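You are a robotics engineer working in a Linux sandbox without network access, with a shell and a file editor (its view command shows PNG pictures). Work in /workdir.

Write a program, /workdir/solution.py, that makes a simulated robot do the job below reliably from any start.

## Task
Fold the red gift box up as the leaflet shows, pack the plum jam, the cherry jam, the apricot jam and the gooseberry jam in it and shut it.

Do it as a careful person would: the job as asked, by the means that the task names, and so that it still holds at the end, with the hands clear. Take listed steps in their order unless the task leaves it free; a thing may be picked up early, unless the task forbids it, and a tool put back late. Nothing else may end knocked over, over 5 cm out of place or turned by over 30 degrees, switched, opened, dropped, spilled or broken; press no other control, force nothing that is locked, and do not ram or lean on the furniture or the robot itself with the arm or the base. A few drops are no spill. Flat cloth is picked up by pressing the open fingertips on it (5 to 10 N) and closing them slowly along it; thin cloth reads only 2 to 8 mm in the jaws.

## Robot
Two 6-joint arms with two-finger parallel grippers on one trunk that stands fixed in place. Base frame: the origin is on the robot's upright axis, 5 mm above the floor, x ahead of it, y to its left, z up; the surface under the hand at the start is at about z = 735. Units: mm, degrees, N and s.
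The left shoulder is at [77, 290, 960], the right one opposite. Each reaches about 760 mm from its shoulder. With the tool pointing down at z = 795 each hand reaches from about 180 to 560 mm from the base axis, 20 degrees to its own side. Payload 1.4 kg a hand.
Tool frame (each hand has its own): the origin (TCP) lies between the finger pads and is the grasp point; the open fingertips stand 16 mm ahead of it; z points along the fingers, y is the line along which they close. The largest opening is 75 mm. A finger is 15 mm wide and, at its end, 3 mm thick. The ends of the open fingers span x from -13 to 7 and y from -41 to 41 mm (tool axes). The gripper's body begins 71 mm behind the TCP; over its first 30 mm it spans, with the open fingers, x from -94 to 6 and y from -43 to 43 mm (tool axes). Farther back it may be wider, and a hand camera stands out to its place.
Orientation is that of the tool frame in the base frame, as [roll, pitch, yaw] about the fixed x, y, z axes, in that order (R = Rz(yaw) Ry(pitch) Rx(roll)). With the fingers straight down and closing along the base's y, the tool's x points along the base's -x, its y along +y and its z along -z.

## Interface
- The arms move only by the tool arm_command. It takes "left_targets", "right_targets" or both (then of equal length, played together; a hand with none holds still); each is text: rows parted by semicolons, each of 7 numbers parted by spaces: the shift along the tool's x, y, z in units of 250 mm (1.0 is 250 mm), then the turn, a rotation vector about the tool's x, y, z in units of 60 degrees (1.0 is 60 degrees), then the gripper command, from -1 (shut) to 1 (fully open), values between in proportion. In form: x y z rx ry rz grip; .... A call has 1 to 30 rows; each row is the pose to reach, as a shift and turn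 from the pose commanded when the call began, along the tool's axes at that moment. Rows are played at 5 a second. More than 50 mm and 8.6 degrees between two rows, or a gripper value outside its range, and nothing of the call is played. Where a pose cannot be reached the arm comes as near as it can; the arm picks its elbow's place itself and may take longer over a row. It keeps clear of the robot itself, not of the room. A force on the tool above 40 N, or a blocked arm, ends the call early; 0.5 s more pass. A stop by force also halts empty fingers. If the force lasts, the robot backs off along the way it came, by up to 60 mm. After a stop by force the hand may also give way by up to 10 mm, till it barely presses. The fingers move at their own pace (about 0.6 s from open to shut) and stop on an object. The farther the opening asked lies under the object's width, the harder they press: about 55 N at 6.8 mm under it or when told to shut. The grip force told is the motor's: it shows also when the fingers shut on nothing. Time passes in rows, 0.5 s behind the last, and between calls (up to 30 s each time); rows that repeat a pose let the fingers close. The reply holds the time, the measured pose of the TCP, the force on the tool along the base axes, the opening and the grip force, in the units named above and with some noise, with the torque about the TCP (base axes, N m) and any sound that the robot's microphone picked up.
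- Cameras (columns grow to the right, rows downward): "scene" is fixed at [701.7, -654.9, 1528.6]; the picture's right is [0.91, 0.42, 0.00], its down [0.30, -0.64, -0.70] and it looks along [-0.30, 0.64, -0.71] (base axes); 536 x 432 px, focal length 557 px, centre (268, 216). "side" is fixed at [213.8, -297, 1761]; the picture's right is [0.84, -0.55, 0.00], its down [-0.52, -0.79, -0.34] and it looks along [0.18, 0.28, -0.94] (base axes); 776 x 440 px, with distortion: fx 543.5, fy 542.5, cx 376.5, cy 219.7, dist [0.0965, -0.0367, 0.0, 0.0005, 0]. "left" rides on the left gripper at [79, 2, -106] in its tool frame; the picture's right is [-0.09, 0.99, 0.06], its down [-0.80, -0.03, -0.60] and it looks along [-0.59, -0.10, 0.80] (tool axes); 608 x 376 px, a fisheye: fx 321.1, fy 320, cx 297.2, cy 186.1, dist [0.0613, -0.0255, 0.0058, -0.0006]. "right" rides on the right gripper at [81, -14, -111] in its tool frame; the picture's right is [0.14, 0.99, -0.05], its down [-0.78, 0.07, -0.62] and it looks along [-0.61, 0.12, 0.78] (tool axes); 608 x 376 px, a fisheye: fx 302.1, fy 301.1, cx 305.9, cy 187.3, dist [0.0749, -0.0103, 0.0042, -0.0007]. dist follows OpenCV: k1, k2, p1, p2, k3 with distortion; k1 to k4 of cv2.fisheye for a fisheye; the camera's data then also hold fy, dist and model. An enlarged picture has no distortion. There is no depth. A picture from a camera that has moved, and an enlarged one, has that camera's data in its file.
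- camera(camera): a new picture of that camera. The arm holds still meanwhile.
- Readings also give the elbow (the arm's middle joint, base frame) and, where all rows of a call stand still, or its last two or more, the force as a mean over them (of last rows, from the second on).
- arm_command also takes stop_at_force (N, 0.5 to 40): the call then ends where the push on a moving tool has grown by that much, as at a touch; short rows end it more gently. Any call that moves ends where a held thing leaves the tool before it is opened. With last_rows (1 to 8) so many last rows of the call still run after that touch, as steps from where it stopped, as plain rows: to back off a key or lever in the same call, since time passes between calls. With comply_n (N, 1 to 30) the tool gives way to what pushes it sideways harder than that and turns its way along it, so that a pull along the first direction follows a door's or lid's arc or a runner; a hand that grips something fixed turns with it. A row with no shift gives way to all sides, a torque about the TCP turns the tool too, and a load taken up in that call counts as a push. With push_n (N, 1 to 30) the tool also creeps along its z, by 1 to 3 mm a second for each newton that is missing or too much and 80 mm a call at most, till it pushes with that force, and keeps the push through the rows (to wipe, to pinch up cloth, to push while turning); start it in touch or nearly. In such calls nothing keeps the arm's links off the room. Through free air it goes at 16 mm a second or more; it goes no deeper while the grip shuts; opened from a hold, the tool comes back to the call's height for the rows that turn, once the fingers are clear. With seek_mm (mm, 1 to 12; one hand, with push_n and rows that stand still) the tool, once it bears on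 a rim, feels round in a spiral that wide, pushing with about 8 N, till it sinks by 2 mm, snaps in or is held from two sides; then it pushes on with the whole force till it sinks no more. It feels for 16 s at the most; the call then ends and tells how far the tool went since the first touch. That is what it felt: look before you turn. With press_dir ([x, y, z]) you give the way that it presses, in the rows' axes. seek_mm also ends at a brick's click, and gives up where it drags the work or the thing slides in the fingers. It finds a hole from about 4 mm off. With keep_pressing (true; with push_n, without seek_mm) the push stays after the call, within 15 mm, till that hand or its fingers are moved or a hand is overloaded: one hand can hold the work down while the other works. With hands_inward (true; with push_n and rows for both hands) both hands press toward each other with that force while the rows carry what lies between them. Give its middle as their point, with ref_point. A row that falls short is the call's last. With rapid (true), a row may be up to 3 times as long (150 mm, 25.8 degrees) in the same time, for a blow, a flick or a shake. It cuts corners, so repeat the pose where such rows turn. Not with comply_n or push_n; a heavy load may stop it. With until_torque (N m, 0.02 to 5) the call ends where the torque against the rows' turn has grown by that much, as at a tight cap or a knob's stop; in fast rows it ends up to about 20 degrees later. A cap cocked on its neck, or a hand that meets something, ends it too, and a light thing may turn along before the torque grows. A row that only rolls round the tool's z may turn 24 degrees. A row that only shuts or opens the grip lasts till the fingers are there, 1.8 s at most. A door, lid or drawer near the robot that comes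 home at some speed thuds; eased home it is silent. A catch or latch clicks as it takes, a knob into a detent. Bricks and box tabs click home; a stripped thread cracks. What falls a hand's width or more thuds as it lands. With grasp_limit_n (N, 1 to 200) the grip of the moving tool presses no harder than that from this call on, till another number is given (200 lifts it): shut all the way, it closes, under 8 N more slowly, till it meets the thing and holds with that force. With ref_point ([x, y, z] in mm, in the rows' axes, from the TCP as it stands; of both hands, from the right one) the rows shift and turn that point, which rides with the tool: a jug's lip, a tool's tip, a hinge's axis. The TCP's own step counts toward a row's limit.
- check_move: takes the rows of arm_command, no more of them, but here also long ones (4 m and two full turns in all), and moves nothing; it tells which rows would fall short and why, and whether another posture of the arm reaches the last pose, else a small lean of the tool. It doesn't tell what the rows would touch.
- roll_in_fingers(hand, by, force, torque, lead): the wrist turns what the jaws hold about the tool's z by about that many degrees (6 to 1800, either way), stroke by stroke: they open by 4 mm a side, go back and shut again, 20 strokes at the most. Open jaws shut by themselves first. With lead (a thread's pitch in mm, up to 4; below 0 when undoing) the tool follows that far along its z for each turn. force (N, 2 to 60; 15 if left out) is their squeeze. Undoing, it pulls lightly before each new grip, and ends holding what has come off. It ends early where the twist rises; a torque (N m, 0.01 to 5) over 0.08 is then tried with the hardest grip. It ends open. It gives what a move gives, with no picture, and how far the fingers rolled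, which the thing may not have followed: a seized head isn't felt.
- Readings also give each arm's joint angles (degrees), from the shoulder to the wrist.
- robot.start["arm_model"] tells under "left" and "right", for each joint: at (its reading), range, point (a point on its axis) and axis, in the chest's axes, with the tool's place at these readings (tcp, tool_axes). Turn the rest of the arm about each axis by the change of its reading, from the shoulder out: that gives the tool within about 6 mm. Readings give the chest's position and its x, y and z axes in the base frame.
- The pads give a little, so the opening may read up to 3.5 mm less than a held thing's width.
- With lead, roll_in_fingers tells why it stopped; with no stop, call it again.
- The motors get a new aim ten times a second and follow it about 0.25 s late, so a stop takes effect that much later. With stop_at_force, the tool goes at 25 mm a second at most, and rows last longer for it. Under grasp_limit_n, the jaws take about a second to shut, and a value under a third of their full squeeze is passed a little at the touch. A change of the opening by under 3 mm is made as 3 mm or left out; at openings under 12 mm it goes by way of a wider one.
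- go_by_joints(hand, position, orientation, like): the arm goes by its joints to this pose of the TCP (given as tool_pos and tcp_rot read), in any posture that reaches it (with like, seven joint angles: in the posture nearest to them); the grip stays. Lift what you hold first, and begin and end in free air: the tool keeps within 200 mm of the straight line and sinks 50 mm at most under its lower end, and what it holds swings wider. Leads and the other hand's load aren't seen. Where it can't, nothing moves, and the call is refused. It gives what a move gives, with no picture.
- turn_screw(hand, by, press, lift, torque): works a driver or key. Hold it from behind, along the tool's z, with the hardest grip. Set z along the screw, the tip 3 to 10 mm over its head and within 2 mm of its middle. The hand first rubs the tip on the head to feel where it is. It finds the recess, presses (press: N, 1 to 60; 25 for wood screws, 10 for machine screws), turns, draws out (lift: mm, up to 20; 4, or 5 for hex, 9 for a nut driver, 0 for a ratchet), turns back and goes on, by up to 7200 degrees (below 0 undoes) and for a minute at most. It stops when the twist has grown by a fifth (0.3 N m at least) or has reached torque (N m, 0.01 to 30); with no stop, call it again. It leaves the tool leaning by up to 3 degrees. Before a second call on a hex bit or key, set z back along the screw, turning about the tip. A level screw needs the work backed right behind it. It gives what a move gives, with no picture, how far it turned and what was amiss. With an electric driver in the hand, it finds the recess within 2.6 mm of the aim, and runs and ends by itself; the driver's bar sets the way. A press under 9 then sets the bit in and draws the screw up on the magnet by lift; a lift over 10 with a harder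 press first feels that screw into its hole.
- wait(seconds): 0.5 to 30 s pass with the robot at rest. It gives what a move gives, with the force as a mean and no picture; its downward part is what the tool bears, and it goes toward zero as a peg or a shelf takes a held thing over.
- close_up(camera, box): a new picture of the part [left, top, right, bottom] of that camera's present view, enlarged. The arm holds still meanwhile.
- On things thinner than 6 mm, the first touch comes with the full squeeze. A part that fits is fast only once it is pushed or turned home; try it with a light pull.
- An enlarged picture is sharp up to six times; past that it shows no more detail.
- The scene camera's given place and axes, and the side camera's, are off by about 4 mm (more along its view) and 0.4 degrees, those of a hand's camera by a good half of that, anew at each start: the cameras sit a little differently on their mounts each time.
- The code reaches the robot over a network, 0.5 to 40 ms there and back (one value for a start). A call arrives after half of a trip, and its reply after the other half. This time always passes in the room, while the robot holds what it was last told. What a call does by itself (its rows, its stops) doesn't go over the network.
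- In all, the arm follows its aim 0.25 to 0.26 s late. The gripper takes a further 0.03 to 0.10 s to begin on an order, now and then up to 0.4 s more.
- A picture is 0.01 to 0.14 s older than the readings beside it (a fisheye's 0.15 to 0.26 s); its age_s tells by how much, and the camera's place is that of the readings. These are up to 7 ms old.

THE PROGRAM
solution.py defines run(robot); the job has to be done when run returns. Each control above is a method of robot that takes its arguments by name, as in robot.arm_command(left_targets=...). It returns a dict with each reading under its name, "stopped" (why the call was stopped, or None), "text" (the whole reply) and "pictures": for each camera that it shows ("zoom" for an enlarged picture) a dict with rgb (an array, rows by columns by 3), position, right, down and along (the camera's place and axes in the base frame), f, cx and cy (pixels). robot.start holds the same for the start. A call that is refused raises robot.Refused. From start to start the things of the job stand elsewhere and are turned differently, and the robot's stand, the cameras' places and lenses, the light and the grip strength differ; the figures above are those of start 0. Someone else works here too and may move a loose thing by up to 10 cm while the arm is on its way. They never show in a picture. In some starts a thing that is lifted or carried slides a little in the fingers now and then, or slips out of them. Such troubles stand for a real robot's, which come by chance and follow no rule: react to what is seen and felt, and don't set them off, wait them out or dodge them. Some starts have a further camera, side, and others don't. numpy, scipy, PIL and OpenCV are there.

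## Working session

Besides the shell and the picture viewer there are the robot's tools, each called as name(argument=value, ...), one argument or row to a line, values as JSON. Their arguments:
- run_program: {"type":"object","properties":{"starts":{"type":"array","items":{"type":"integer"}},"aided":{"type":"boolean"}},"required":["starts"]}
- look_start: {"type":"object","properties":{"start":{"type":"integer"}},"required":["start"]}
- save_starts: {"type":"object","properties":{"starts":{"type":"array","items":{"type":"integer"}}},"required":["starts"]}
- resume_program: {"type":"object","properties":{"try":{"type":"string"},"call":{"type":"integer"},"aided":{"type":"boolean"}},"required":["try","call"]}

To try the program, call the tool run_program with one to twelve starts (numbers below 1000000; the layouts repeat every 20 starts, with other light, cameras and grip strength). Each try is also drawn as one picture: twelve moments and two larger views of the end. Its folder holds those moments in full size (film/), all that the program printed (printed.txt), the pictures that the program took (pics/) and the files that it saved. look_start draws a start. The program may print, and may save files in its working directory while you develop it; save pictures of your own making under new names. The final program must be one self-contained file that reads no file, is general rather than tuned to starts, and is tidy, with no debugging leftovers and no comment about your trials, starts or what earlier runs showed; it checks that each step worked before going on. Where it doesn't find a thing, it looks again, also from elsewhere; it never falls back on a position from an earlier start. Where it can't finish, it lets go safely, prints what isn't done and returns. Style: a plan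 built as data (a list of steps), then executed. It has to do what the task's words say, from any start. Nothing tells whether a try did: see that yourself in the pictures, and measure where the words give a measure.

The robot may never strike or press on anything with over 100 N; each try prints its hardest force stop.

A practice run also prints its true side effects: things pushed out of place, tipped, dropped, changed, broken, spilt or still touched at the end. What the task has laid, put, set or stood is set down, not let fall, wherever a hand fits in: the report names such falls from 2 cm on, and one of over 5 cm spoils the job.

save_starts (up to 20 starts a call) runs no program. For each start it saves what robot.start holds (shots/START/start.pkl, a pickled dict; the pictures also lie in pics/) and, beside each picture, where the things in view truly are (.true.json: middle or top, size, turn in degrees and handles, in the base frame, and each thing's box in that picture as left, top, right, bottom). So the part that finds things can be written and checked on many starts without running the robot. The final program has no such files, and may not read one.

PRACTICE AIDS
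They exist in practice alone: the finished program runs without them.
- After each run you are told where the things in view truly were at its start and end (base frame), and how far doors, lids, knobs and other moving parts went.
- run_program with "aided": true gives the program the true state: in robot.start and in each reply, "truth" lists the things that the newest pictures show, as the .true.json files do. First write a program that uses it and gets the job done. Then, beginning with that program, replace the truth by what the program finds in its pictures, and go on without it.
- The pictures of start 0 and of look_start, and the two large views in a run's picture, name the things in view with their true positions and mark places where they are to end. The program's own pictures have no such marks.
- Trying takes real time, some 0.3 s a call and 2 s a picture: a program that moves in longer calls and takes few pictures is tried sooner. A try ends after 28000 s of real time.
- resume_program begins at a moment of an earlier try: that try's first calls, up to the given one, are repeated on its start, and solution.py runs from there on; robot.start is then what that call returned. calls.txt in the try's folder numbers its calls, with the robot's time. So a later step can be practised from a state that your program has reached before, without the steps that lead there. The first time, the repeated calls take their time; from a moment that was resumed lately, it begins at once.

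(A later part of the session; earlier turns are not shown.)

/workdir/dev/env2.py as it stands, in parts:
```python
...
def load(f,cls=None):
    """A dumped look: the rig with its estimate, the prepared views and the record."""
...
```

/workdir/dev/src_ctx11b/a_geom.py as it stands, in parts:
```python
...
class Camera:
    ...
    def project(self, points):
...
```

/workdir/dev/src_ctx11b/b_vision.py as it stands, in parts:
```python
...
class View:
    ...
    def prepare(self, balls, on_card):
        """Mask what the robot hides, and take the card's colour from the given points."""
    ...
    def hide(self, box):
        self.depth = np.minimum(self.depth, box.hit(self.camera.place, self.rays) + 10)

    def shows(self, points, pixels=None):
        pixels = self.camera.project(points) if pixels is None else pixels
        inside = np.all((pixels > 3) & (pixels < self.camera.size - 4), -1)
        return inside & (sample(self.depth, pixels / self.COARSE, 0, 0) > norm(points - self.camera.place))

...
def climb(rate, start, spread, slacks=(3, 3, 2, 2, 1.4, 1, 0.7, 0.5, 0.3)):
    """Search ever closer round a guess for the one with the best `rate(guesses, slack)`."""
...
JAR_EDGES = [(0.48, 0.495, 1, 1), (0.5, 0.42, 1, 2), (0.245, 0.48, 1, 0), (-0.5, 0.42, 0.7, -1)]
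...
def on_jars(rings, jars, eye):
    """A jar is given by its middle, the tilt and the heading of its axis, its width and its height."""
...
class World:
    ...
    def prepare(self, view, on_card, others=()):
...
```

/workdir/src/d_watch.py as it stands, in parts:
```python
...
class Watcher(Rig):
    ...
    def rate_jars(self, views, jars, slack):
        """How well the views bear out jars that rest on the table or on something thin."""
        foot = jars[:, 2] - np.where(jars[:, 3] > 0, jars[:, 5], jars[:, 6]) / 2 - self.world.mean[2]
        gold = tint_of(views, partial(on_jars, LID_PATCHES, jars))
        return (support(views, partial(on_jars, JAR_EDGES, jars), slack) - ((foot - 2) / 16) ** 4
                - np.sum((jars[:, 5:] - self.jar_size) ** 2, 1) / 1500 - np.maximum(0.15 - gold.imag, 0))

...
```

```bash
cd /workdir && cat > dev/an78.py <<'E'
exec(open('/workdir/dev/env2.py').read())
fs=[f for f in sorted(glob.glob('/workdir/runs/090_start1008/jars*.pkl')) if int(f[-8:-4])>1069][:2]
for f in fs:
    g,vs,d=load(f); g.jars,g.cargo,g.jar_size,g.things=d['jars'],d['cargo'],d['jar_size'],d['things']
    jar=np.r_[np.array([408,-148,760.])+d['bias'][:3],0,0,g.jar_size]; ims=[]
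    for v in vs:
        g.world.prepare(v,jar[None,:3]); v.hide(g.world.box)
        sh=v.shows(on_jars(JAR_EDGES, jar[None], v.camera.place)[0]).mean(); p=v.camera.project(jar[:3])
        print(v.source,v.camera.place.round(),'shown %.2f'%sh,p.round(),'rate %.2f'%g.rate_jars([v],jar[None],2)[0])
        im=v.picture['rgb'][...,::-1].copy(); cv2.circle(im,tuple(int(x) for x in p),28,(0,255,255),1); ims.append(cv2.resize(im,(400,248)))
    print(climb(partial(g.rate_jars,vs),jar,[2.5,2.5,2.5,0,0,1.2,1.2]))
cv2.imwrite('/tmp/m.png',np.vstack([np.hstack(ims[i:i+3]) for i in (0,3,6)]))
E
python3 dev/an78.py; grep -n "^def support" -A22 src/b_vision.py; grep -n "^def tint_of" -A16 src/b_vision.py
```

```text
scene [ 232. -692. 1460.] shown 0.00 [221. 323.] rate -0.16
left [ 380.  182. 1049.] shown 0.00 [58. 85.] rate -0.16
left [ 301.   72. 1049.] shown 0.00 [237. 102.] rate -0.16
left [389.  38. 997.] shown 0.00 [142.  19.] rate -0.16
left [ 198.  181. 1094.] shown 0.00 [261. 201.] rate -0.16
right [366. -97. 997.] shown 0.00 [ 177. -151.] rate -0.16
right [ 363. -239. 1047.] shown 0.00 [364. -29.] rate -0.16
right [ 202. -148. 1093.] shown 0.20 [140.  76.] rate 0.11
(np.float64(0.04827125771724183), array([ 404.7, -148.5,  761.4,    0. ,    0. ,   42.1,   40.1]))
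scene [ 232. -692. 1460.] shown 0.00 [239. 270.] rate -0.16
left [ 343.  219. 1095.] shown 0.00 [ 82. 130.] rate -0.16
left [ 334.  113. 1051.] shown 0.00 [167. 102.] rate -0.16
left [ 231.   37. 1047.] shown 0.00 [347. 100.] rate -0.16
left [ 191.  226. 1095.] shown 0.00 [207. 209.] rate -0.16
right [ 348.  -40. 1050.] shown 0.00 [ 135. -128.] rate -0.16
right [ 333. -279. 1094.] shown 1.00 [382.  37.] rate 0.47
right [ 217. -255. 1131.] shown 1.00 [297. 166.] rate 0.33
right [ 237.  -79. 1093.] shown 0.00 [107.   4.] rate -0.16
(np.float64(0.3011277344384359), array([ 406.4, -148.1,  760. ,    0. ,    0. ,   40.4,   38.9]))
157:def support(views, outline, slack):
158-    return mean_over(views, outline, partial(View.edginess, slack=slack))
159-
160-
161-def tint_of(views, patches, shape=np.asarray):
162-    return mean_over(views, patches, lambda view, points, _: (
163-        shape(sample(view.tint, view.camera.project(points), 0, 0)), view.shows(points)))
164-
165-
166-def jam_tint(views, jar):
167-    """Pale pixels, such as those of the label, count for little; the lid of a lying jar only mirrors the room."""
168-    patches = partial(on_jars, JAM_PATCHES[1:] if jar[3] else JAM_PATCHES, jar[None])
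169-    return tint_of(views, patches, lambda tint: tint * abs(tint)) / (tint_of(views, patches, abs) + 1e-6)
170-
171-
172-def in_batches(rate, guesses, *more):
173-    return np.concatenate([rate(batch, *more) for batch in np.array_split(guesses, len(guesses) // 1000 + 1)])
174-
175-
176-def climb(rate, start, spread, slacks=(3, 3, 2, 2, 1.4, 1, 0.7, 0.5, 0.3)):
177-    """Search ever closer round a guess for the one with the best `rate(guesses, slack)`."""
178-    chance = np.random.default_rng(0)
179-    for slack in slacks:
161:def tint_of(views, patches, shape=np.asarray):
162-    return mean_over(views, patches, lambda view, points, _: (
163-        shape(sample(view.tint, view.camera.project(points), 0, 0)), view.shows(points)))
164-
165-
166-def jam_tint(views, jar):
167-    """Pale pixels, such as those of the label, count for little; the lid of a lying jar only mirrors the room."""
168-    patches = partial(on_jars, JAM_PATCHES[1:] if jar[3] else JAM_PATCHES, jar[None])
169-    return tint_of(views, patches, lambda tint: tint * abs(tint)) / (tint_of(views, patches, abs) + 1e-6)
170-
171-
172-def in_batches(rate, guesses, *more):
173-    return np.concatenate([rate(batch, *more) for batch in np.array_split(guesses, len(guesses) // 1000 + 1)])
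174-
175-
176-def climb(rate, start, spread, slacks=(3, 3, 2, 2, 1.4, 1, 0.7, 0.5, 0.3)):
177-    """Search ever closer round a guess for the one with the best `rate(guesses, slack)`."""
```

View /tmp/m.png

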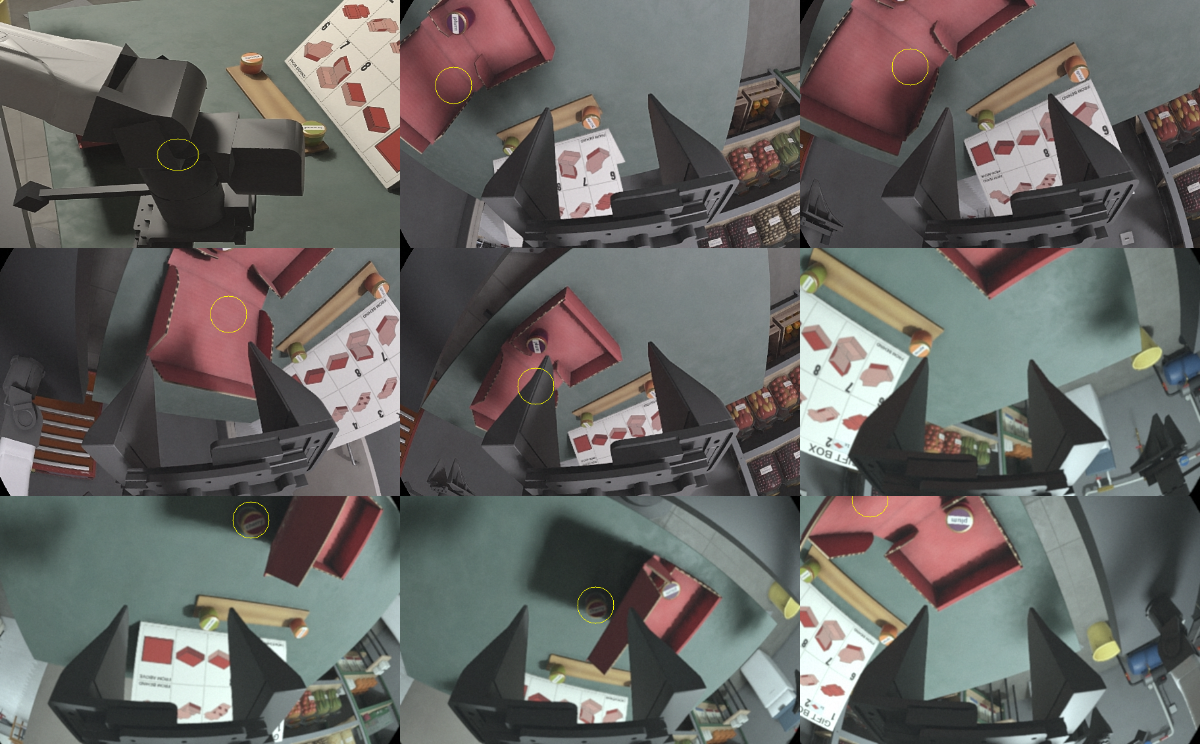

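```bash
cd /workdir && ls && cat mk.sh && cat src/d_watch.py
```

```text
__pycache__
dev
ed.py
lg.sh
lk.sh
m.png
m1.png
m2.png
mk.sh
mm.py
mont.py
pics
pl.sh
runs
shots
sm.sh
solution.py
src
start0
tr.py
if [ -z "$1" ]; then cat src/*.py | grep -v "self.trace(" > solution.py; else cat src/[a-y]_*.py dev/harness.py dev/$1.py > solution.py; fi
python3 -m py_compile solution.py
# ---------------------------------------------------------------- looking

JAMS = ("plum", "cherry", "apricot", "gooseberry")
JAM_TINTS = np.array([0.27, 0.52, 0.54, 0.38]) * np.exp(1j * np.radians([-22, 1, 29, 66]))
TABLE = np.array(list(itertools.product(range(180, 721, 5), range(-450, 401, 5))), float)
LOOKOUTS = [(560, 150), (560, -50), (560, -250), (380, -200), (380, 100)]  # views of these cover all of it


class Watcher(Rig):
    """The robot, keeping track of the box and the jars."""

    # Offset along the blank, yaw, tilt, way of the tilt and height of the views that gauge an arm.
    GAUGE_VIEWS = [(0, 0, 15, 0, 230), (0, 80, 25, 70, 190), (40, 35, 40, 0, 170),
                   (30, 60, 25, -60, 200), (0, -80, 25, -70, 190), (-40, -60, 25, 60, 200)]
    # Yaw and tilt of the views of the box; each hand leans toward its own end of it.
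    GLANCES = {"left": [(-90, 20), (0, 25)], "right": [(0, 12)]}

    def __init__(self, robot):
        super().__init__(robot)
        self.table_edge = None
        self.lost = False  # whether the last look failed to make the box out
        self.jars, self.jar_size = {}, np.array([43.0, 41.0])  # those that aren't packed yet
        self.tints = JAM_TINTS
        self.berth = 9  # the room that is left round them
        self.lifted = None  # the one that was lifted and hasn't been set down since
        self.missed = NONE  # where a hand's camera last missed one; if it is found there again, it is there

    def rate_jars(self, views, jars, slack):
        """How well the views bear out jars that rest on the table or on something thin."""
        foot = jars[:, 2] - np.where(jars[:, 3] > 0, jars[:, 5], jars[:, 6]) / 2 - self.world.mean[2]
        gold = tint_of(views, partial(on_jars, LID_PATCHES, jars))
        return (support(views, partial(on_jars, JAR_EDGES, jars), slack) - ((foot - 2) / 16) ** 4
                - np.sum((jars[:, 5:] - self.jar_size) ** 2, 1) / 1500 - np.maximum(0.15 - gold.imag, 0))

    def seek_jars(self, views, spots):
        """What looks like jars at some spots of the table, with its rating, the best first."""
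        width, height = self.jar_size
        cells = np.c_[spots, np.tile([self.world.mean[2] + height / 2, 0, 0, width, height], (len(spots), 1))]
        cells = cells[in_batches(lambda some: tint_of(views, partial(on_jars, LID_PATCHES, some), abs), cells) > 0.1]
        rate, found = partial(self.rate_jars, views), []
        for poses in ([(-1, 0, 0), (6, 0, 0)], [((width - height) / 2, 90, heading) for heading in range(0, 360, 30)]):
            jars = cells + np.pad(poses, ((0, 0), (2, 2)))[:, None]
            ratings = np.array([in_batches(rate, each, 3) for each in jars])
            cells = cells[np.argsort(ratings.max(0))[-1500:]]
            for _ in range(min(8, len(cells))):
                guess = jars.reshape(-1, 7)[ratings.argmax()]
                ratings[norm((jars - guess)[..., :2]) < 15] = -1
                found.append(climb(rate, guess, [2.5, 2.5, 2.5, 0, guess[3] / 8, 1.2, 1.2]))
        kept = []
        for rating, jar in sorted(found, key=first, reverse=True):
            if all(norm((jar - better)[:3]) > 32 for _, better in kept):
                kept.append((rating, jar))
        return kept

    def name_jars(self, views, spots):
        """The jams that are seen at some spots, told apart by their tints and by where they ought to be."""
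        seen = self.seek_jars(views, spots)
        if not seen:
            return {}
        ratings, jars = map(np.array, zip(*seen))
        places = [self.world.box.at(*self.cargo[name].mean(0)) if name in self.cargo else self.jars.get(name, NONE)[:3]
                  for name in JAMS]
        merit = (ratings[:, None] - abs([jam_tint(views, jar) for jar in jars] - self.tints) / 2
                 + 0.06 * (cdist(jars[:, :3], places) < 20))
        pairs = zip(*linear_sum_assignment(-np.maximum(merit, 0.2)))
        return {JAMS[k]: jars[i] for i, k in pairs if merit[i, k] > 0.21}

    def overview(self, targets):
        """Views of some places on the table, by the fixed cameras and by both hands."""
        targets = np.c_[targets, np.full(len(targets), self.world.mean[2] + 30)]
        views = [self.snap(source, np.vstack([targets - [90, 90, 0], targets + [90, 90, 0]])) for source in self.fixed]
        for hand in HANDS:
            for target in targets:
                with suppress(Trouble):
                    views.append(self.peer(hand, target, 0, 0, 0, 230, 90))
            self.park(hand)
        for view in views:
            self.world.prepare(view, targets)
        return views

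    def find_jars(self):
        """Look for the jams where they last were and in the box, and failing that all over the table."""
        box = self.world.box
        places = np.array([jar[:2] for jar in self.jars.values()] + [box.place[:2]])
        apart = places[~np.triu(cdist(places, places) < 110, 1).any(1)]
        near = (apart, TABLE[cdist(TABLE, places).min(1) < 120])
        wide = (LOOKOUTS, TABLE)
        for targets, spots in [near, wide] if "board" in self.things else [wide]:
            views = self.overview(targets)
            for view in views:
                view.hide(box)
            self.note_jars(self.name_jars(views, spots))
            if len(self.jars | self.cargo) == len(JAMS):
                break
        else:
            raise Trouble("not all of the jams are in sight")
        if "board" not in self.things:
            self.jar_size = np.mean([jar[5:] for jar in self.jars.values()], 0)
            self.tints = np.hstack([jam_tint(views, self.jars[name]) for name in JAMS])
            self.find_board(views)

    def find_board(self, views):
        places = np.array([jar[:2] for jar in self.jars.values()])
        boards = np.array([(*middle + [cosd(yaw) * along, sind(yaw) * along], self.world.mean[2] + 6, yaw, 322, 65)
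                           for place in places for middle in place + [[-8, 0], [-4, 0], [0, 0], [4, 0], [8, 0]]
                           for yaw in np.arange(40, 140, 1.5) for along in range(-140, 141, 10)])

        def rate(guesses, slack):
            return support(views, partial(board_outline, guesses), slack) - norm(guesses[:, 4:] - [322, 65]) / 500

        _, board = climb(rate, boards[in_batches(rate, boards, 3).argmax()], [3, 5, 0, 1, 6, 2])
        self.things["board"] = np.vstack(board_outline(board * [[1] * 6, [1] * 5 + [0]])[0])

    def note_jars(self, seen):
        """Enter jars as things to keep off, or as the box's cargo; packed ones may be out of sight."""
        box, self.jars = self.world.box, {}
        drum = np.array([[cosd(a), sind(a), z] for a in range(0, 360, 30) for z in (0, 1)])
        size = self.jar_size[[0, 0, 1]] / 2
        for name, jar in seen.items():
            if all(abs(box.local(jar[:3])) < [78, 60, 36]):
                self.cargo[name] = box.local(jar[:3]) + drum * size
                self.things.pop(name, None)
                if jar[3] or name == self.lifted:  # it fell there, and is still to be stood in its place
                    self.jars[name] = jar
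            elif name not in self.cargo:
                self.jars[name], self.things[name] = jar, jar[:3] + drum * (size + self.berth)

    def spot_jar(self, hand, name):
        """Tell from just above a jar where exactly it is, unless the box hides it from there."""
        self.wait(0.6)
        view, jar = self.snap(hand), self.jars[name]
        self.world.prepare(view, jar[None, :3])
        view.hide(self.world.box)
        rate = partial(self.rate_jars, [view])
        grid = jar + [(x, y, 0, 0, 0, 0, 0) for x, y in itertools.product(range(-27, 28, 3), repeat=2)]
        rating, seen = climb(rate, grid[rate(grid, 2).argmax()], [2, 2, 0, 0, jar[3] / 20, 0, 0])
        shown = view.shows(on_jars(JAR_EDGES, jar[None], view.camera.place)[0]).mean() > 0.5
        if rating < 0.22 and shown and norm(jar[:3] - self.missed) > 6:
            self.missed = jar[:3]
            raise Trouble(f"the {name} jam isn't where it was")
        return (jar if rating < 0.17 else seen)[:3]

    def views_of_box(self, margin=0):
        box = self.world.box
        cloud = box.cloud()
        low, high = box.local(cloud).min(0), box.local(cloud).max(0)
        around = np.vstack([cloud - [margin, margin, 0], cloud + [margin, margin, 40]])
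        views = [self.snap(source, around) for source in self.fixed]
        for hand, glances in self.GLANCES.items():
            for yaw, tilt in glances:
                target = box.at(0, high[1] - 110 if yaw else (low[1] + high[1]) / 2, 0.3 * high[2])
                bearing, toward = self.bearing(hand, target) - box.yaw, -90 * self.arms[hand].signs[0]
                with suppress(NoRoom):
                    views.append(self.peer(hand, target, yaw - bearing, tilt, toward - bearing, 270, 60))
            self.park(hand)
        for view in views:
            self.world.prepare(view, around if margin else cloud)
        return views

    def look(self, *names):
        """See where the box is, after the given hinges were bent; if it isn't found so, search more widely."""
        world, self.lost = self.world, True
        known = world.mean.copy()
        for margin in (0, 120):
            views, box = self.views_of_box(margin), world.box
            for reach, hinges in ((0, names), (130, names), (0, HINGES), (130, HINGES))[not names:]:
                if reach:
                    world.locate(views, box.place, reach, box.yaw + np.arange(-40, 41, 4))
                if world.track(views, hinges) > 0.65:
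                    self.lost = False
                    return
                world.mean = known.copy()
        raise Trouble("the box can't be made out")

    def find_blank(self):
        """Find the flat blank roughly; its outline tells which way round it lies."""
        table = np.array(list(itertools.product(range(150, 560, 10), range(-450, 350, 10), [self.world.mean[2]])))
        for targets in (LOOKOUTS[-2:], LOOKOUTS):
            views, found = [self.snap(source) for source in self.fixed] + self.overview(targets), []
            for yaws in np.arange(-45, 315, 5).reshape(4, -1):
                world = World(self.arms)
                for view in views:
                    world.prepare(view, table)
                world.locate(views, table.mean(0), 300, yaws)
                found.append((world.fit(views, reaches=(25, 25, 16, 10, 6, 3, 2)), world))
            share, world = max(found, key=first)
            if share > 0.7:
                return world
        raise Trouble("the blank isn't in sight")

    def survey(self):
        """Gauge the cameras and both arms on the outline of the flat blank."""
        self.world = World(self.arms)
        self.park(*HANDS)
        world = self.world = self.find_blank()
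        views = [self.snap(source, world.box.cloud()) for source in self.fixed]
        for view in views:
            world.prepare(view, world.box.cloud())
        world.fit(views)
        for hand in HANDS:
            box = world.box
            middle = min((20, -90), key=lambda v: norm(box.at(0, v, 0) - self.arms[hand].foot))
            for along, *angles in self.GAUGE_VIEWS:
                with suppress(Trouble):
                    views.append(self.peer(hand, box.at(0, middle + along, 0), *angles))
                    world.prepare(views[-1], world.box.cloud())
                    world.fit(views[-1:], reaches=(25, 16, 10, 6, 3, 2))
            self.park(hand)
        rough = world.mean
        world = self.world = World(self.arms)
        world.mean[[0, 1, 3]] = rough[[0, 1, 3]]
        if world.fit(views, reaches=(6, 4, 3, 2, 1.5), start=rough) < 0.85:
            raise Trouble("the pictures of the blank don't agree")
        self.table_edge = world.box.cloud()[:, 0].min() - 8
```

```bash
cd /workdir && cat src/g_pack.py src/y_plan.py && cat dev/an78.py dev/env2.py
```

```text
# ---------------------------------------------------------------- packing

SLOTS = [(-31, -29), (33, -29), (-35, 25), (35, 25)]
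LIFT = 75.0
TILTS = (15, 25, 33, 40, 47, 52, 57)


def straddle(box, outer, inner, finger, push=0, press=0):
    """One fingertip at each point; the outer (1) or the inner one (-1) pushes to the front and presses down."""
    front, x = box.axes[:, 1], -box.axes[:, 0]
    sign = np.sign((outer - inner) @ front)
    y = sign * unit(outer - inner)
    aim = Aim((outer + inner) / 2, np.column_stack([x, y, np.cross(x, y)]), norm(outer - inner))
    return aim.by(finger * sign).but(force=push * front - press * Z)


def shutting_aims(box):
    """The right hand rears the back wall and bows the lid; the left one tucks the flap in and lowers the lid."""
    def lid(angle, reach, off=2):
        return box.bent({"back": 90, "lid": angle}).on("lid", [0, -127.8 - reach, -off])

    def flap(angle, bend):
        return box.bent({"back": 90, "lid": angle, "flap": bend}).on("flap", [0, -300, -2])

    rear = [straddle(box, box.at(0, -79, z), lid(angle, reach), 1, push)
            for z, angle, reach, push in ((28, 30, 54, 4), (36, 45, 60, 5), (40, 58, 64, 4))]
    rear = [rear[0].shifted(box.axes @ shift) for shift in ([0, -135, 40], [0, -115, 0], [0, -50, 0])] + rear
    bow = [straddle(box, box.at(0, v, 40), lid(angle, 66), -1, 1, 2.5) for v, angle in ((-81, 59), (-79, 62))]
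    tuck = [straddle(box, flap(62, bend), lid(62, 118, off), 1, -push)
            for bend, off, push in ((box.angles["flap"] - 20, 14, 0), (70, 8, 1), (95, 5, 3), (122, 2, 5))]
    tuck = [tuck[0].shifted(box.axes @ shift) for shift in ([0, 40, 25], [0, 0, 15])] + tuck
    free = straddle(box, box.at(0, 88, 72), lid(78, 118), -1, 0, 2)
    lower = [straddle(box, flap(78, 118), lid(78, 118), 1, -5, 2), free, free.but(point=lid(90, 118), force=-Z)]
    return rear, bow, tuck, lower


class Packer(Folder):
    """The robot, filling the box and shutting it."""

    def grip(self, hand, tilt, centre, gap, yaws):
        """The way to hold a jar at `centre` with the fingers at a tilt, and its room; its style is the yaw."""
        bearing = self.bearing(hand, centre)
        centre = centre + 9 * Z * (tilt > 50)  # keeps the hand's camera off the table
        tools = ((yaw, pointing(yaw, tilt, yaw)) for yaw in sorted(yaws, key=lambda yaw: abs(wrap(yaw - bearing))))
        ways = (Way(hand, [Aim(centre + tool @ TIP + share * LIFT * Z, tool, gap) for share in (1, 0.5, 0)], style=yaw)
                for yaw, tool in tools)
        return self.choose(ways, spare=PANELS, ample=2 * AMPLE)

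    def free_slots(self, box, *_):
        """For each slot, the nearest spot in the box that is clear of the packed jars; the least shifted first."""
        width, height = self.jar_size
        spots = np.array([spot for spot in itertools.product(range(-55, 56, 2), range(-41, 38, 2))
                          if all(norm(points.mean(0)[:2] - spot) > width + 10 for points in self.cargo.values())])
        shifts = cdist(SLOTS, spots.reshape(-1, 2))
        return [box.at(*spots[row.argmin()], HALF_CARD + height / 2)
                for row in sorted(filter(len, shifts), key=lambda row: row.min() // 15)]

    def free_spots(self, box, centre, hand, radius=450, air=50):
        """Spots on the table, about `radius` from a hand's arm, with some air round them; near ones first."""
        (width, height), grid = self.jar_size, TABLE[np.all(TABLE % 30 == 0, 1)]
        spots = grid[(abs(norm(grid - self.arms[hand].foot[:2]) - radius) < 40)
                     & (grid[:, 0] > self.table_edge + 120) & (abs(grid[:, 1]) < 310)]
        free = cdist(spots, self.obstacles(PANELS)[:, :2]).min(1)
        order = np.argsort(norm(spots - centre[:2]) / 8 - np.minimum(free, air))
        return [np.r_[spots[k], box.place[2] - HALF_CARD + height / 2] for k in order[:4] if free[k] > width / 2 + 18]

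    def carries(self, jar, hand):
        """The tilt and the yaws to take a jar with, the tilt to set it down with, and where; the best first."""
        tilt, heading = jar[3:5]
        if not tilt:
            yaws = self.bearing(hand, jar[:3]) + np.arange(-30, 31, 15)
            return ([(tilt, yaws, tilt, self.free_slots) for tilt in TILTS[:3]]
                    + [(tilt, yaws, min(tilt, 52), self.free_spots) for tilt in TILTS])
        anywhere = partial(self.free_spots, radius=380, air=130)
        return ([(before, [heading + about], after, goals) for goals in (self.free_slots, anywhere)
                 for before, about, after in ((47, 180, -30), (40, 180, -33), (-30, 0, 47))]
                + [(tilt, heading + np.arange(0, 360, 90), tilt, anywhere) for tilt in TILTS])

    def carrying_way(self, box, jar, gap):
        """The way to carry a jar into the box, taking it with the fingers opened to `gap`, and its room.

        One that is too far away is first brought nearer; one that has fallen over is stood up,
        or laid down with its lid toward the arm.
        """
        most, best = 0, None
        for choices in zip(*(self.carries(jar, hand) for hand in HANDS)):
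            for hand, (before, yaws, after, goals) in zip(HANDS, choices):
                room, pick = self.grip(hand, before, jar[:3], gap, yaws)
                if best and best.style != (goals == self.free_slots, before == after) and most > 3:
                    return most - 1, best
                for goal in goals(box, jar[:3], hand) if room > most else ():
                    bearing = self.bearing(hand, goal)
                    turns = bearing + np.arange(-120, 121, 15)
                    if jar[3] and before == after:
                        turns = turns[np.argsort(cosd(jar[4] + turns - pick.style - bearing))[:6]]
                    there, place = self.grip(hand, after, goal, self.jar_size[0] + 10, turns)
                    if min(room, there) > most:
                        most = min(room, there)
                        best = pick._replace(back=place.aims, style=(goals == self.free_slots, before == after))
                    if most > AMPLE + 2:
                        return most - 1, best
        return most - 1, best

    def pack(self, name):
        """Carry a jar into the box, or to where it is easier to take; if it can't be set down there, put it back."""
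        if self.berth:  # the folding is over, and the fingers have to go between the jars
            self.berth = 0
            self.find_jars()
        if name not in self.jars:
            raise Trouble(f"the {name} jam isn't in sight")
        jar = self.jars[name]
        self.things.pop(name, None)
        if self.cargo.pop(name, None) is None:
            way = self.arrange(lambda box: self.carrying_way(box, jar, OPEN))
        elif not (way := self.carrying_way(self.world.box, jar, self.jar_size[0] + 10)[1]):
            raise NoRoom(f"the fingers can't get round the {name} jam where it fell")
        hand, (above, _, pick), (*_, place), *_ = way
        self.travel(hand, above, grasp_limit_n=200)
        pick = pick.shifted(self.spot_jar(hand, name) - jar[:3])
        for height in (42, 0):
            self.move(hand, pick.shifted(height * Z), stride=10)
            self.settle(hand)
        self.move(hand, pick, jaws=0, rest=4)
        if not self.jar_size.min() - 8 < self.gap(hand) < self.jar_size.max() + 6:
            self.move(hand, pick, rest=2)
            raise Trouble(f"the {name} jam isn't between the fingers")
        self.carrying, self.lifted = hand, name
        try:
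            self.move(hand, pick.shifted(LIFT * Z).but(gap=place.gap), jaws=0)
            self.set_down(hand, place)
            jar[:3] = place.tcp
        finally:
            if self.carrying:
                self.set_down(hand, pick, insist=True)

    def set_down(self, hand, place, insist=False):
        """Lower a jar till it stands, and let go; one that has slid down in the fingers lands early."""
        above = place.shifted(LIFT * Z)
        self.travel(hand, above, insist, jaws=0)
        self.move(hand, place.shifted(48 * Z), jaws=0)
        self.settle(hand, jaws=0)
        for height in (28, 14, 0):
            self.move(hand, place.shifted(height * Z).but(force=-2 * Z), jaws=0, stride=5, rest=2)
            early = self.where(hand).tcp[2] - place.tcp[2]
            if early > height + 6:
                break
        if early > self.jar_size[1] - 3 and not insist:
            self.move(hand, above, jaws=0)
            raise Trouble("something is in the jar's way")
        if early > 6:
            place = place.shifted(early * Z)
            self.move(hand, place.but(force=-2 * Z), jaws=0)
        self.trace("down", hand)
        self.carrying = self.lifted = None
        self.move(hand, place, rest=2)
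        self.move(hand, above)

    def shutting_way(self, box):
        rear, bow, tuck, lower = shutting_aims(box)
        room, way = self.choose([Way("right", rear + bow)], ridge_pins)
        return min(room, self.room("left", tuck + lower, bow[-1])), way

    def shut(self):
        ridge = self.arrange(self.shutting_way).hold
        rear, bow, tuck, lower = shutting_aims(self.world.box)
        front = self.world.box.axes[:, 1]
        self.pin("left", ridge)
        self.travel("right", rear[0])
        self.follow("right", rear[1:] + bow[:1])
        self.move("left", ridge.shifted(3 * Z), ridge.backed(70))
        self.move("right", bow[1], stride=8)
        self.settle("right")
        self.move("left", *tuck[:2])
        self.follow("left", tuck[2:], stride=6)
        self.move("right", bow[1].by(-bow[1].finger).but(force=5 * front))
        self.follow("left", lower[:1], stride=6)
        self.move("right", bow[1].shifted(-5 * front))
        self.follow("left", lower[1:], stride=6)
        home = lower[-1]
        for press in (4, 8, 14, 22):
            if self.where("left", home.finger).point[2] > home.point[2]:
                self.move("left", home.but(force=-press * Z))
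                self.trace(press, "left")
        self.move("right", bow[1].shifted(70 * Z - 15 * front))


# ---------------------------------------------------------------- the plan

# `act` and `look` take turns till `done` holds, `tries` times at most; the steps it `needs` must still hold.
Step = namedtuple("Step", "title act look done tries needs", defaults=(3, ()))


def fold(title, act, hinge, least, *also, **options):
    return Step(title, act, [do("look", hinge, *also)], lambda job: job.world[hinge] > least, **options)


def pack(name):
    return Step(f"pack the {name} jam", do("pack", name), [do("look"), do("find_jars")],
                lambda job: name in job.cargo and name not in job.jars, tries=9)


BACK = fold("raise the back wall", do("raise_back"), "back", 30, "lid", "flap", tries=6)
WINGS = [fold(f"fold the {side} wing in", do("fold_wing", f"{side} wing"), f"{side} wing", 86, "back", "lid",
              tries=6, needs=[BACK]) for side in HANDS]
FLAP = fold("fold the flap in", do("fold_flap"), "flap", 38, "back", "lid", needs=[BACK])
PACKING = [pack(name) for name in JAMS]
PLAN = [
    Step("find the blank", do("survey"), [], lambda job: job.table_edge is not None),
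    Step("find the jams", do("find_jars"), [], lambda job: len(job.jars) == len(JAMS)),
    *(fold(f"raise the {side} side", do("raise_side", f"{side} side"), f"{side} side", 80,
           f"{side} front ear", f"{side} back ear", tries=10) for side in HANDS),
    *(fold(f"fold the {side} {end} ear in", do("fold_ear", f"{side} {end} ear"), f"{side} {end} ear", 68,
           f"{side} side") for end in ("front", "back") for side in HANDS),
    fold("raise the front wall", do("raise_front"), "front", 35, "top", "inner", tries=7),
    fold("roll the front wall over till it locks", do("lock_front"), "front", 80, "top", "inner", tries=8),
    *(fold(f"crease the {side} back ear", do("crease", f"{side} back ear"), f"{side} back ear", 91) for side in HANDS),
    BACK,
    *WINGS,
    FLAP,
    *PACKING,
    fold("shut the lid", do("shut"), "lid", 82, "back", "flap", "left wing", "right wing",
         tries=4, needs=[BACK, *WINGS, FLAP, *PACKING]),
]


def carry_out(job, step):
    """Try a step till it is seen to be done; every try ends with the hands clear."""
    for _ in range(step.tries):
        if step.done(job) and not job.lost or not all(carry_out(job, need) for need in step.needs):
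            break
        for part in (step.act, do("let_go"), *step.look):
            try:
                part(job)
            except Trouble as trouble:
                print(f"{step.title}: {trouble}")
    return step.done(job) and not job.lost


def run(robot):
    job = Packer(robot)
    for count, step in enumerate(PLAN):
        if not carry_out(job, step):
            print("Not done:", "; ".join(step.title for step in PLAN[count:]))
            return
    print("The box is folded, packed and shut.")
exec(open('/workdir/dev/env2.py').read())
fs=[f for f in sorted(glob.glob('/workdir/runs/090_start1008/jars*.pkl')) if int(f[-8:-4])>1069][:2]
for f in fs:
    g,vs,d=load(f); g.jars,g.cargo,g.jar_size,g.things=d['jars'],d['cargo'],d['jar_size'],d['things']
    jar=np.r_[np.array([408,-148,760.])+d['bias'][:3],0,0,g.jar_size]; ims=[]
    for v in vs:
        g.world.prepare(v,jar[None,:3]); v.hide(g.world.box)
        sh=v.shows(on_jars(JAR_EDGES, jar[None], v.camera.place)[0]).mean(); p=v.camera.project(jar[:3])
        print(v.source,v.camera.place.round(),'shown %.2f'%sh,p.round(),'rate %.2f'%g.rate_jars([v],jar[None],2)[0])
        im=v.picture['rgb'][...,::-1].copy(); cv2.circle(im,tuple(int(x) for x in p),28,(0,255,255),1); ims.append(cv2.resize(im,(400,248)))
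    print(climb(partial(g.rate_jars,vs),jar,[2.5,2.5,2.5,0,0,1.2,1.2]))
cv2.imwrite('/tmp/m.png',np.vstack([np.hstack(ims[i:i+3]) for i in (0,3,6)]))
import sys,glob,pickle,time; sys.path.insert(0,'/workdir')
for f in sorted(glob.glob('/workdir/src/[a-y]_*.py')): exec(compile(open(f).read(),f,'exec'))
np.set_printoptions(suppress=True,precision=1,linewidth=200)
from tr import truth
SAVED=list(range(20))+list(range(20,420,21))
def shot(s): return pickle.load(open(f'/workdir/shots/{s}/start.pkl','rb'))
exec(open('/workdir/dev/viz.py').read())

class Fake:
    def __init__(s,n=16): s.start=shot(n)
def offline(cls,n=16):
    g=cls(Fake(n)); g.world.mean[2]=736.
    for h in HANDS:
        q=g.solve(h,g.parked(h)); r=np.zeros(7); r[JOINTS]=q*g.arms[h].signs+[0,0,90,90,90,0]; g.reading[h+'_joint angles']=r
    return g
FLAT={n:0 for n in HINGES}
def why(g,h,aims,other=None):
    for a in aims:
      q0=g.solve(h,a)
      for q in([q0,q0+g.give(h,q0,a)] if a.force.any() else [q0]):
        r=arm_balls(g.arms[h].forward(q),a.gap); body=r[14:]; m=HANDS[h=='left']
        o=arm_balls(g.arms[m].forward(g.solve(m,other) if other else g.joints(m)),other.gap if other else 0)
        print(h[0],q.round(),'slack %d shelf %d mate %d table %d'%(g.arms[h].slack(q),gap_to_shelf(r),gap_between(r,o),np.min(body[:,2]-body[:,3])-736))

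class DryRobot:
    """Plays calls on the kinematic model only."""
    class Refused(Exception): pass
    def __init__(s,n=16): s.start=shot(n); s.g=None
    def arm_command(s,**k):
        h='left' if 'left_targets' in k else 'right'; r=np.array(k[h+'_targets'].split(';')[-1].split(),float); a=s.g.arms[h]; f=a.forward(s.g.hands[h].told)
        q=a.inverse(f.tcp+f.tool@r[:3]*250,f.tool@turn(r[3:6],60)); j=np.zeros(7); j[JOINTS]=q*a.signs+[0,0,90,90,90,0]
        return {'stopped':None,'text':'',h+'_joint angles':j,h+'_finger_gap':(r[6]+1)*37.5}
    def wait(s,**k): return {'stopped':None,'text':''}
    go_by_joints=wait
def dry(x,n=16):
    G=globals(); exec(open('/workdir/dev/harness.py').read(),G); exec(compile(open(f'/workdir/dev/{x}.py').read(),x,'exec'),G)
    rs=G['restore']; r=DryRobot(n)
    def restore2(*a): r.g=G['g']=rs(*a); return r.g
    G['restore']=restore2; G['checkpoint']=lambda *a:None
    G['run'](r)

def load(f,cls=None):
    """A dumped look: the rig with its estimate, the prepared views and the record."""
    d=pickle.load(open(f,'rb')); s=int(re.search(r'start(\d+)',f)[1]); g=(cls or Packer)(Fake(s%20)); w=g.world; w.mean,w.cov=d['mean'].copy(),d['cov'].copy()
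    if 'bias' not in d:
        d0=pickle.load(open(sorted(glob.glob(f.rsplit('/',1)[0]+'/look*.pkl'))[0],'rb')); b=d0['T']['red gift box']
        d['bias']=d0['before'][0][:4]-np.r_[b['centre'],wrap(b['yaw']-180)]; w.mean[[0,1,3]]+=d['bias'][[0,1,3]]
    vs=[View(*v) for v in d['views']]
    for v in vs: w.prepare(v,w.box.cloud())
    return g,vs,d

def planner(f):
    """An offline rig in the state of a dumped look."""
    d=pickle.load(open(f,'rb')); s=int(re.search(r'start(\d+)',f)[1]); g=offline(Packer,s%20); g.world.mean=d.get('got',d['mean']).copy(); g.things,g.cargo,g.jars,g.jar_size=d['things'],d['cargo'],d['jars'],d['jar_size']
    g.table_edge=pickle.load(open(glob.glob(f.rsplit('/',1)[0]+'/ck*.pkl')[0],'rb'))['g']['table_edge']; return g
def looks(r): return sorted(glob.glob(f'/workdir/runs/{r}/look*.pkl'))
```

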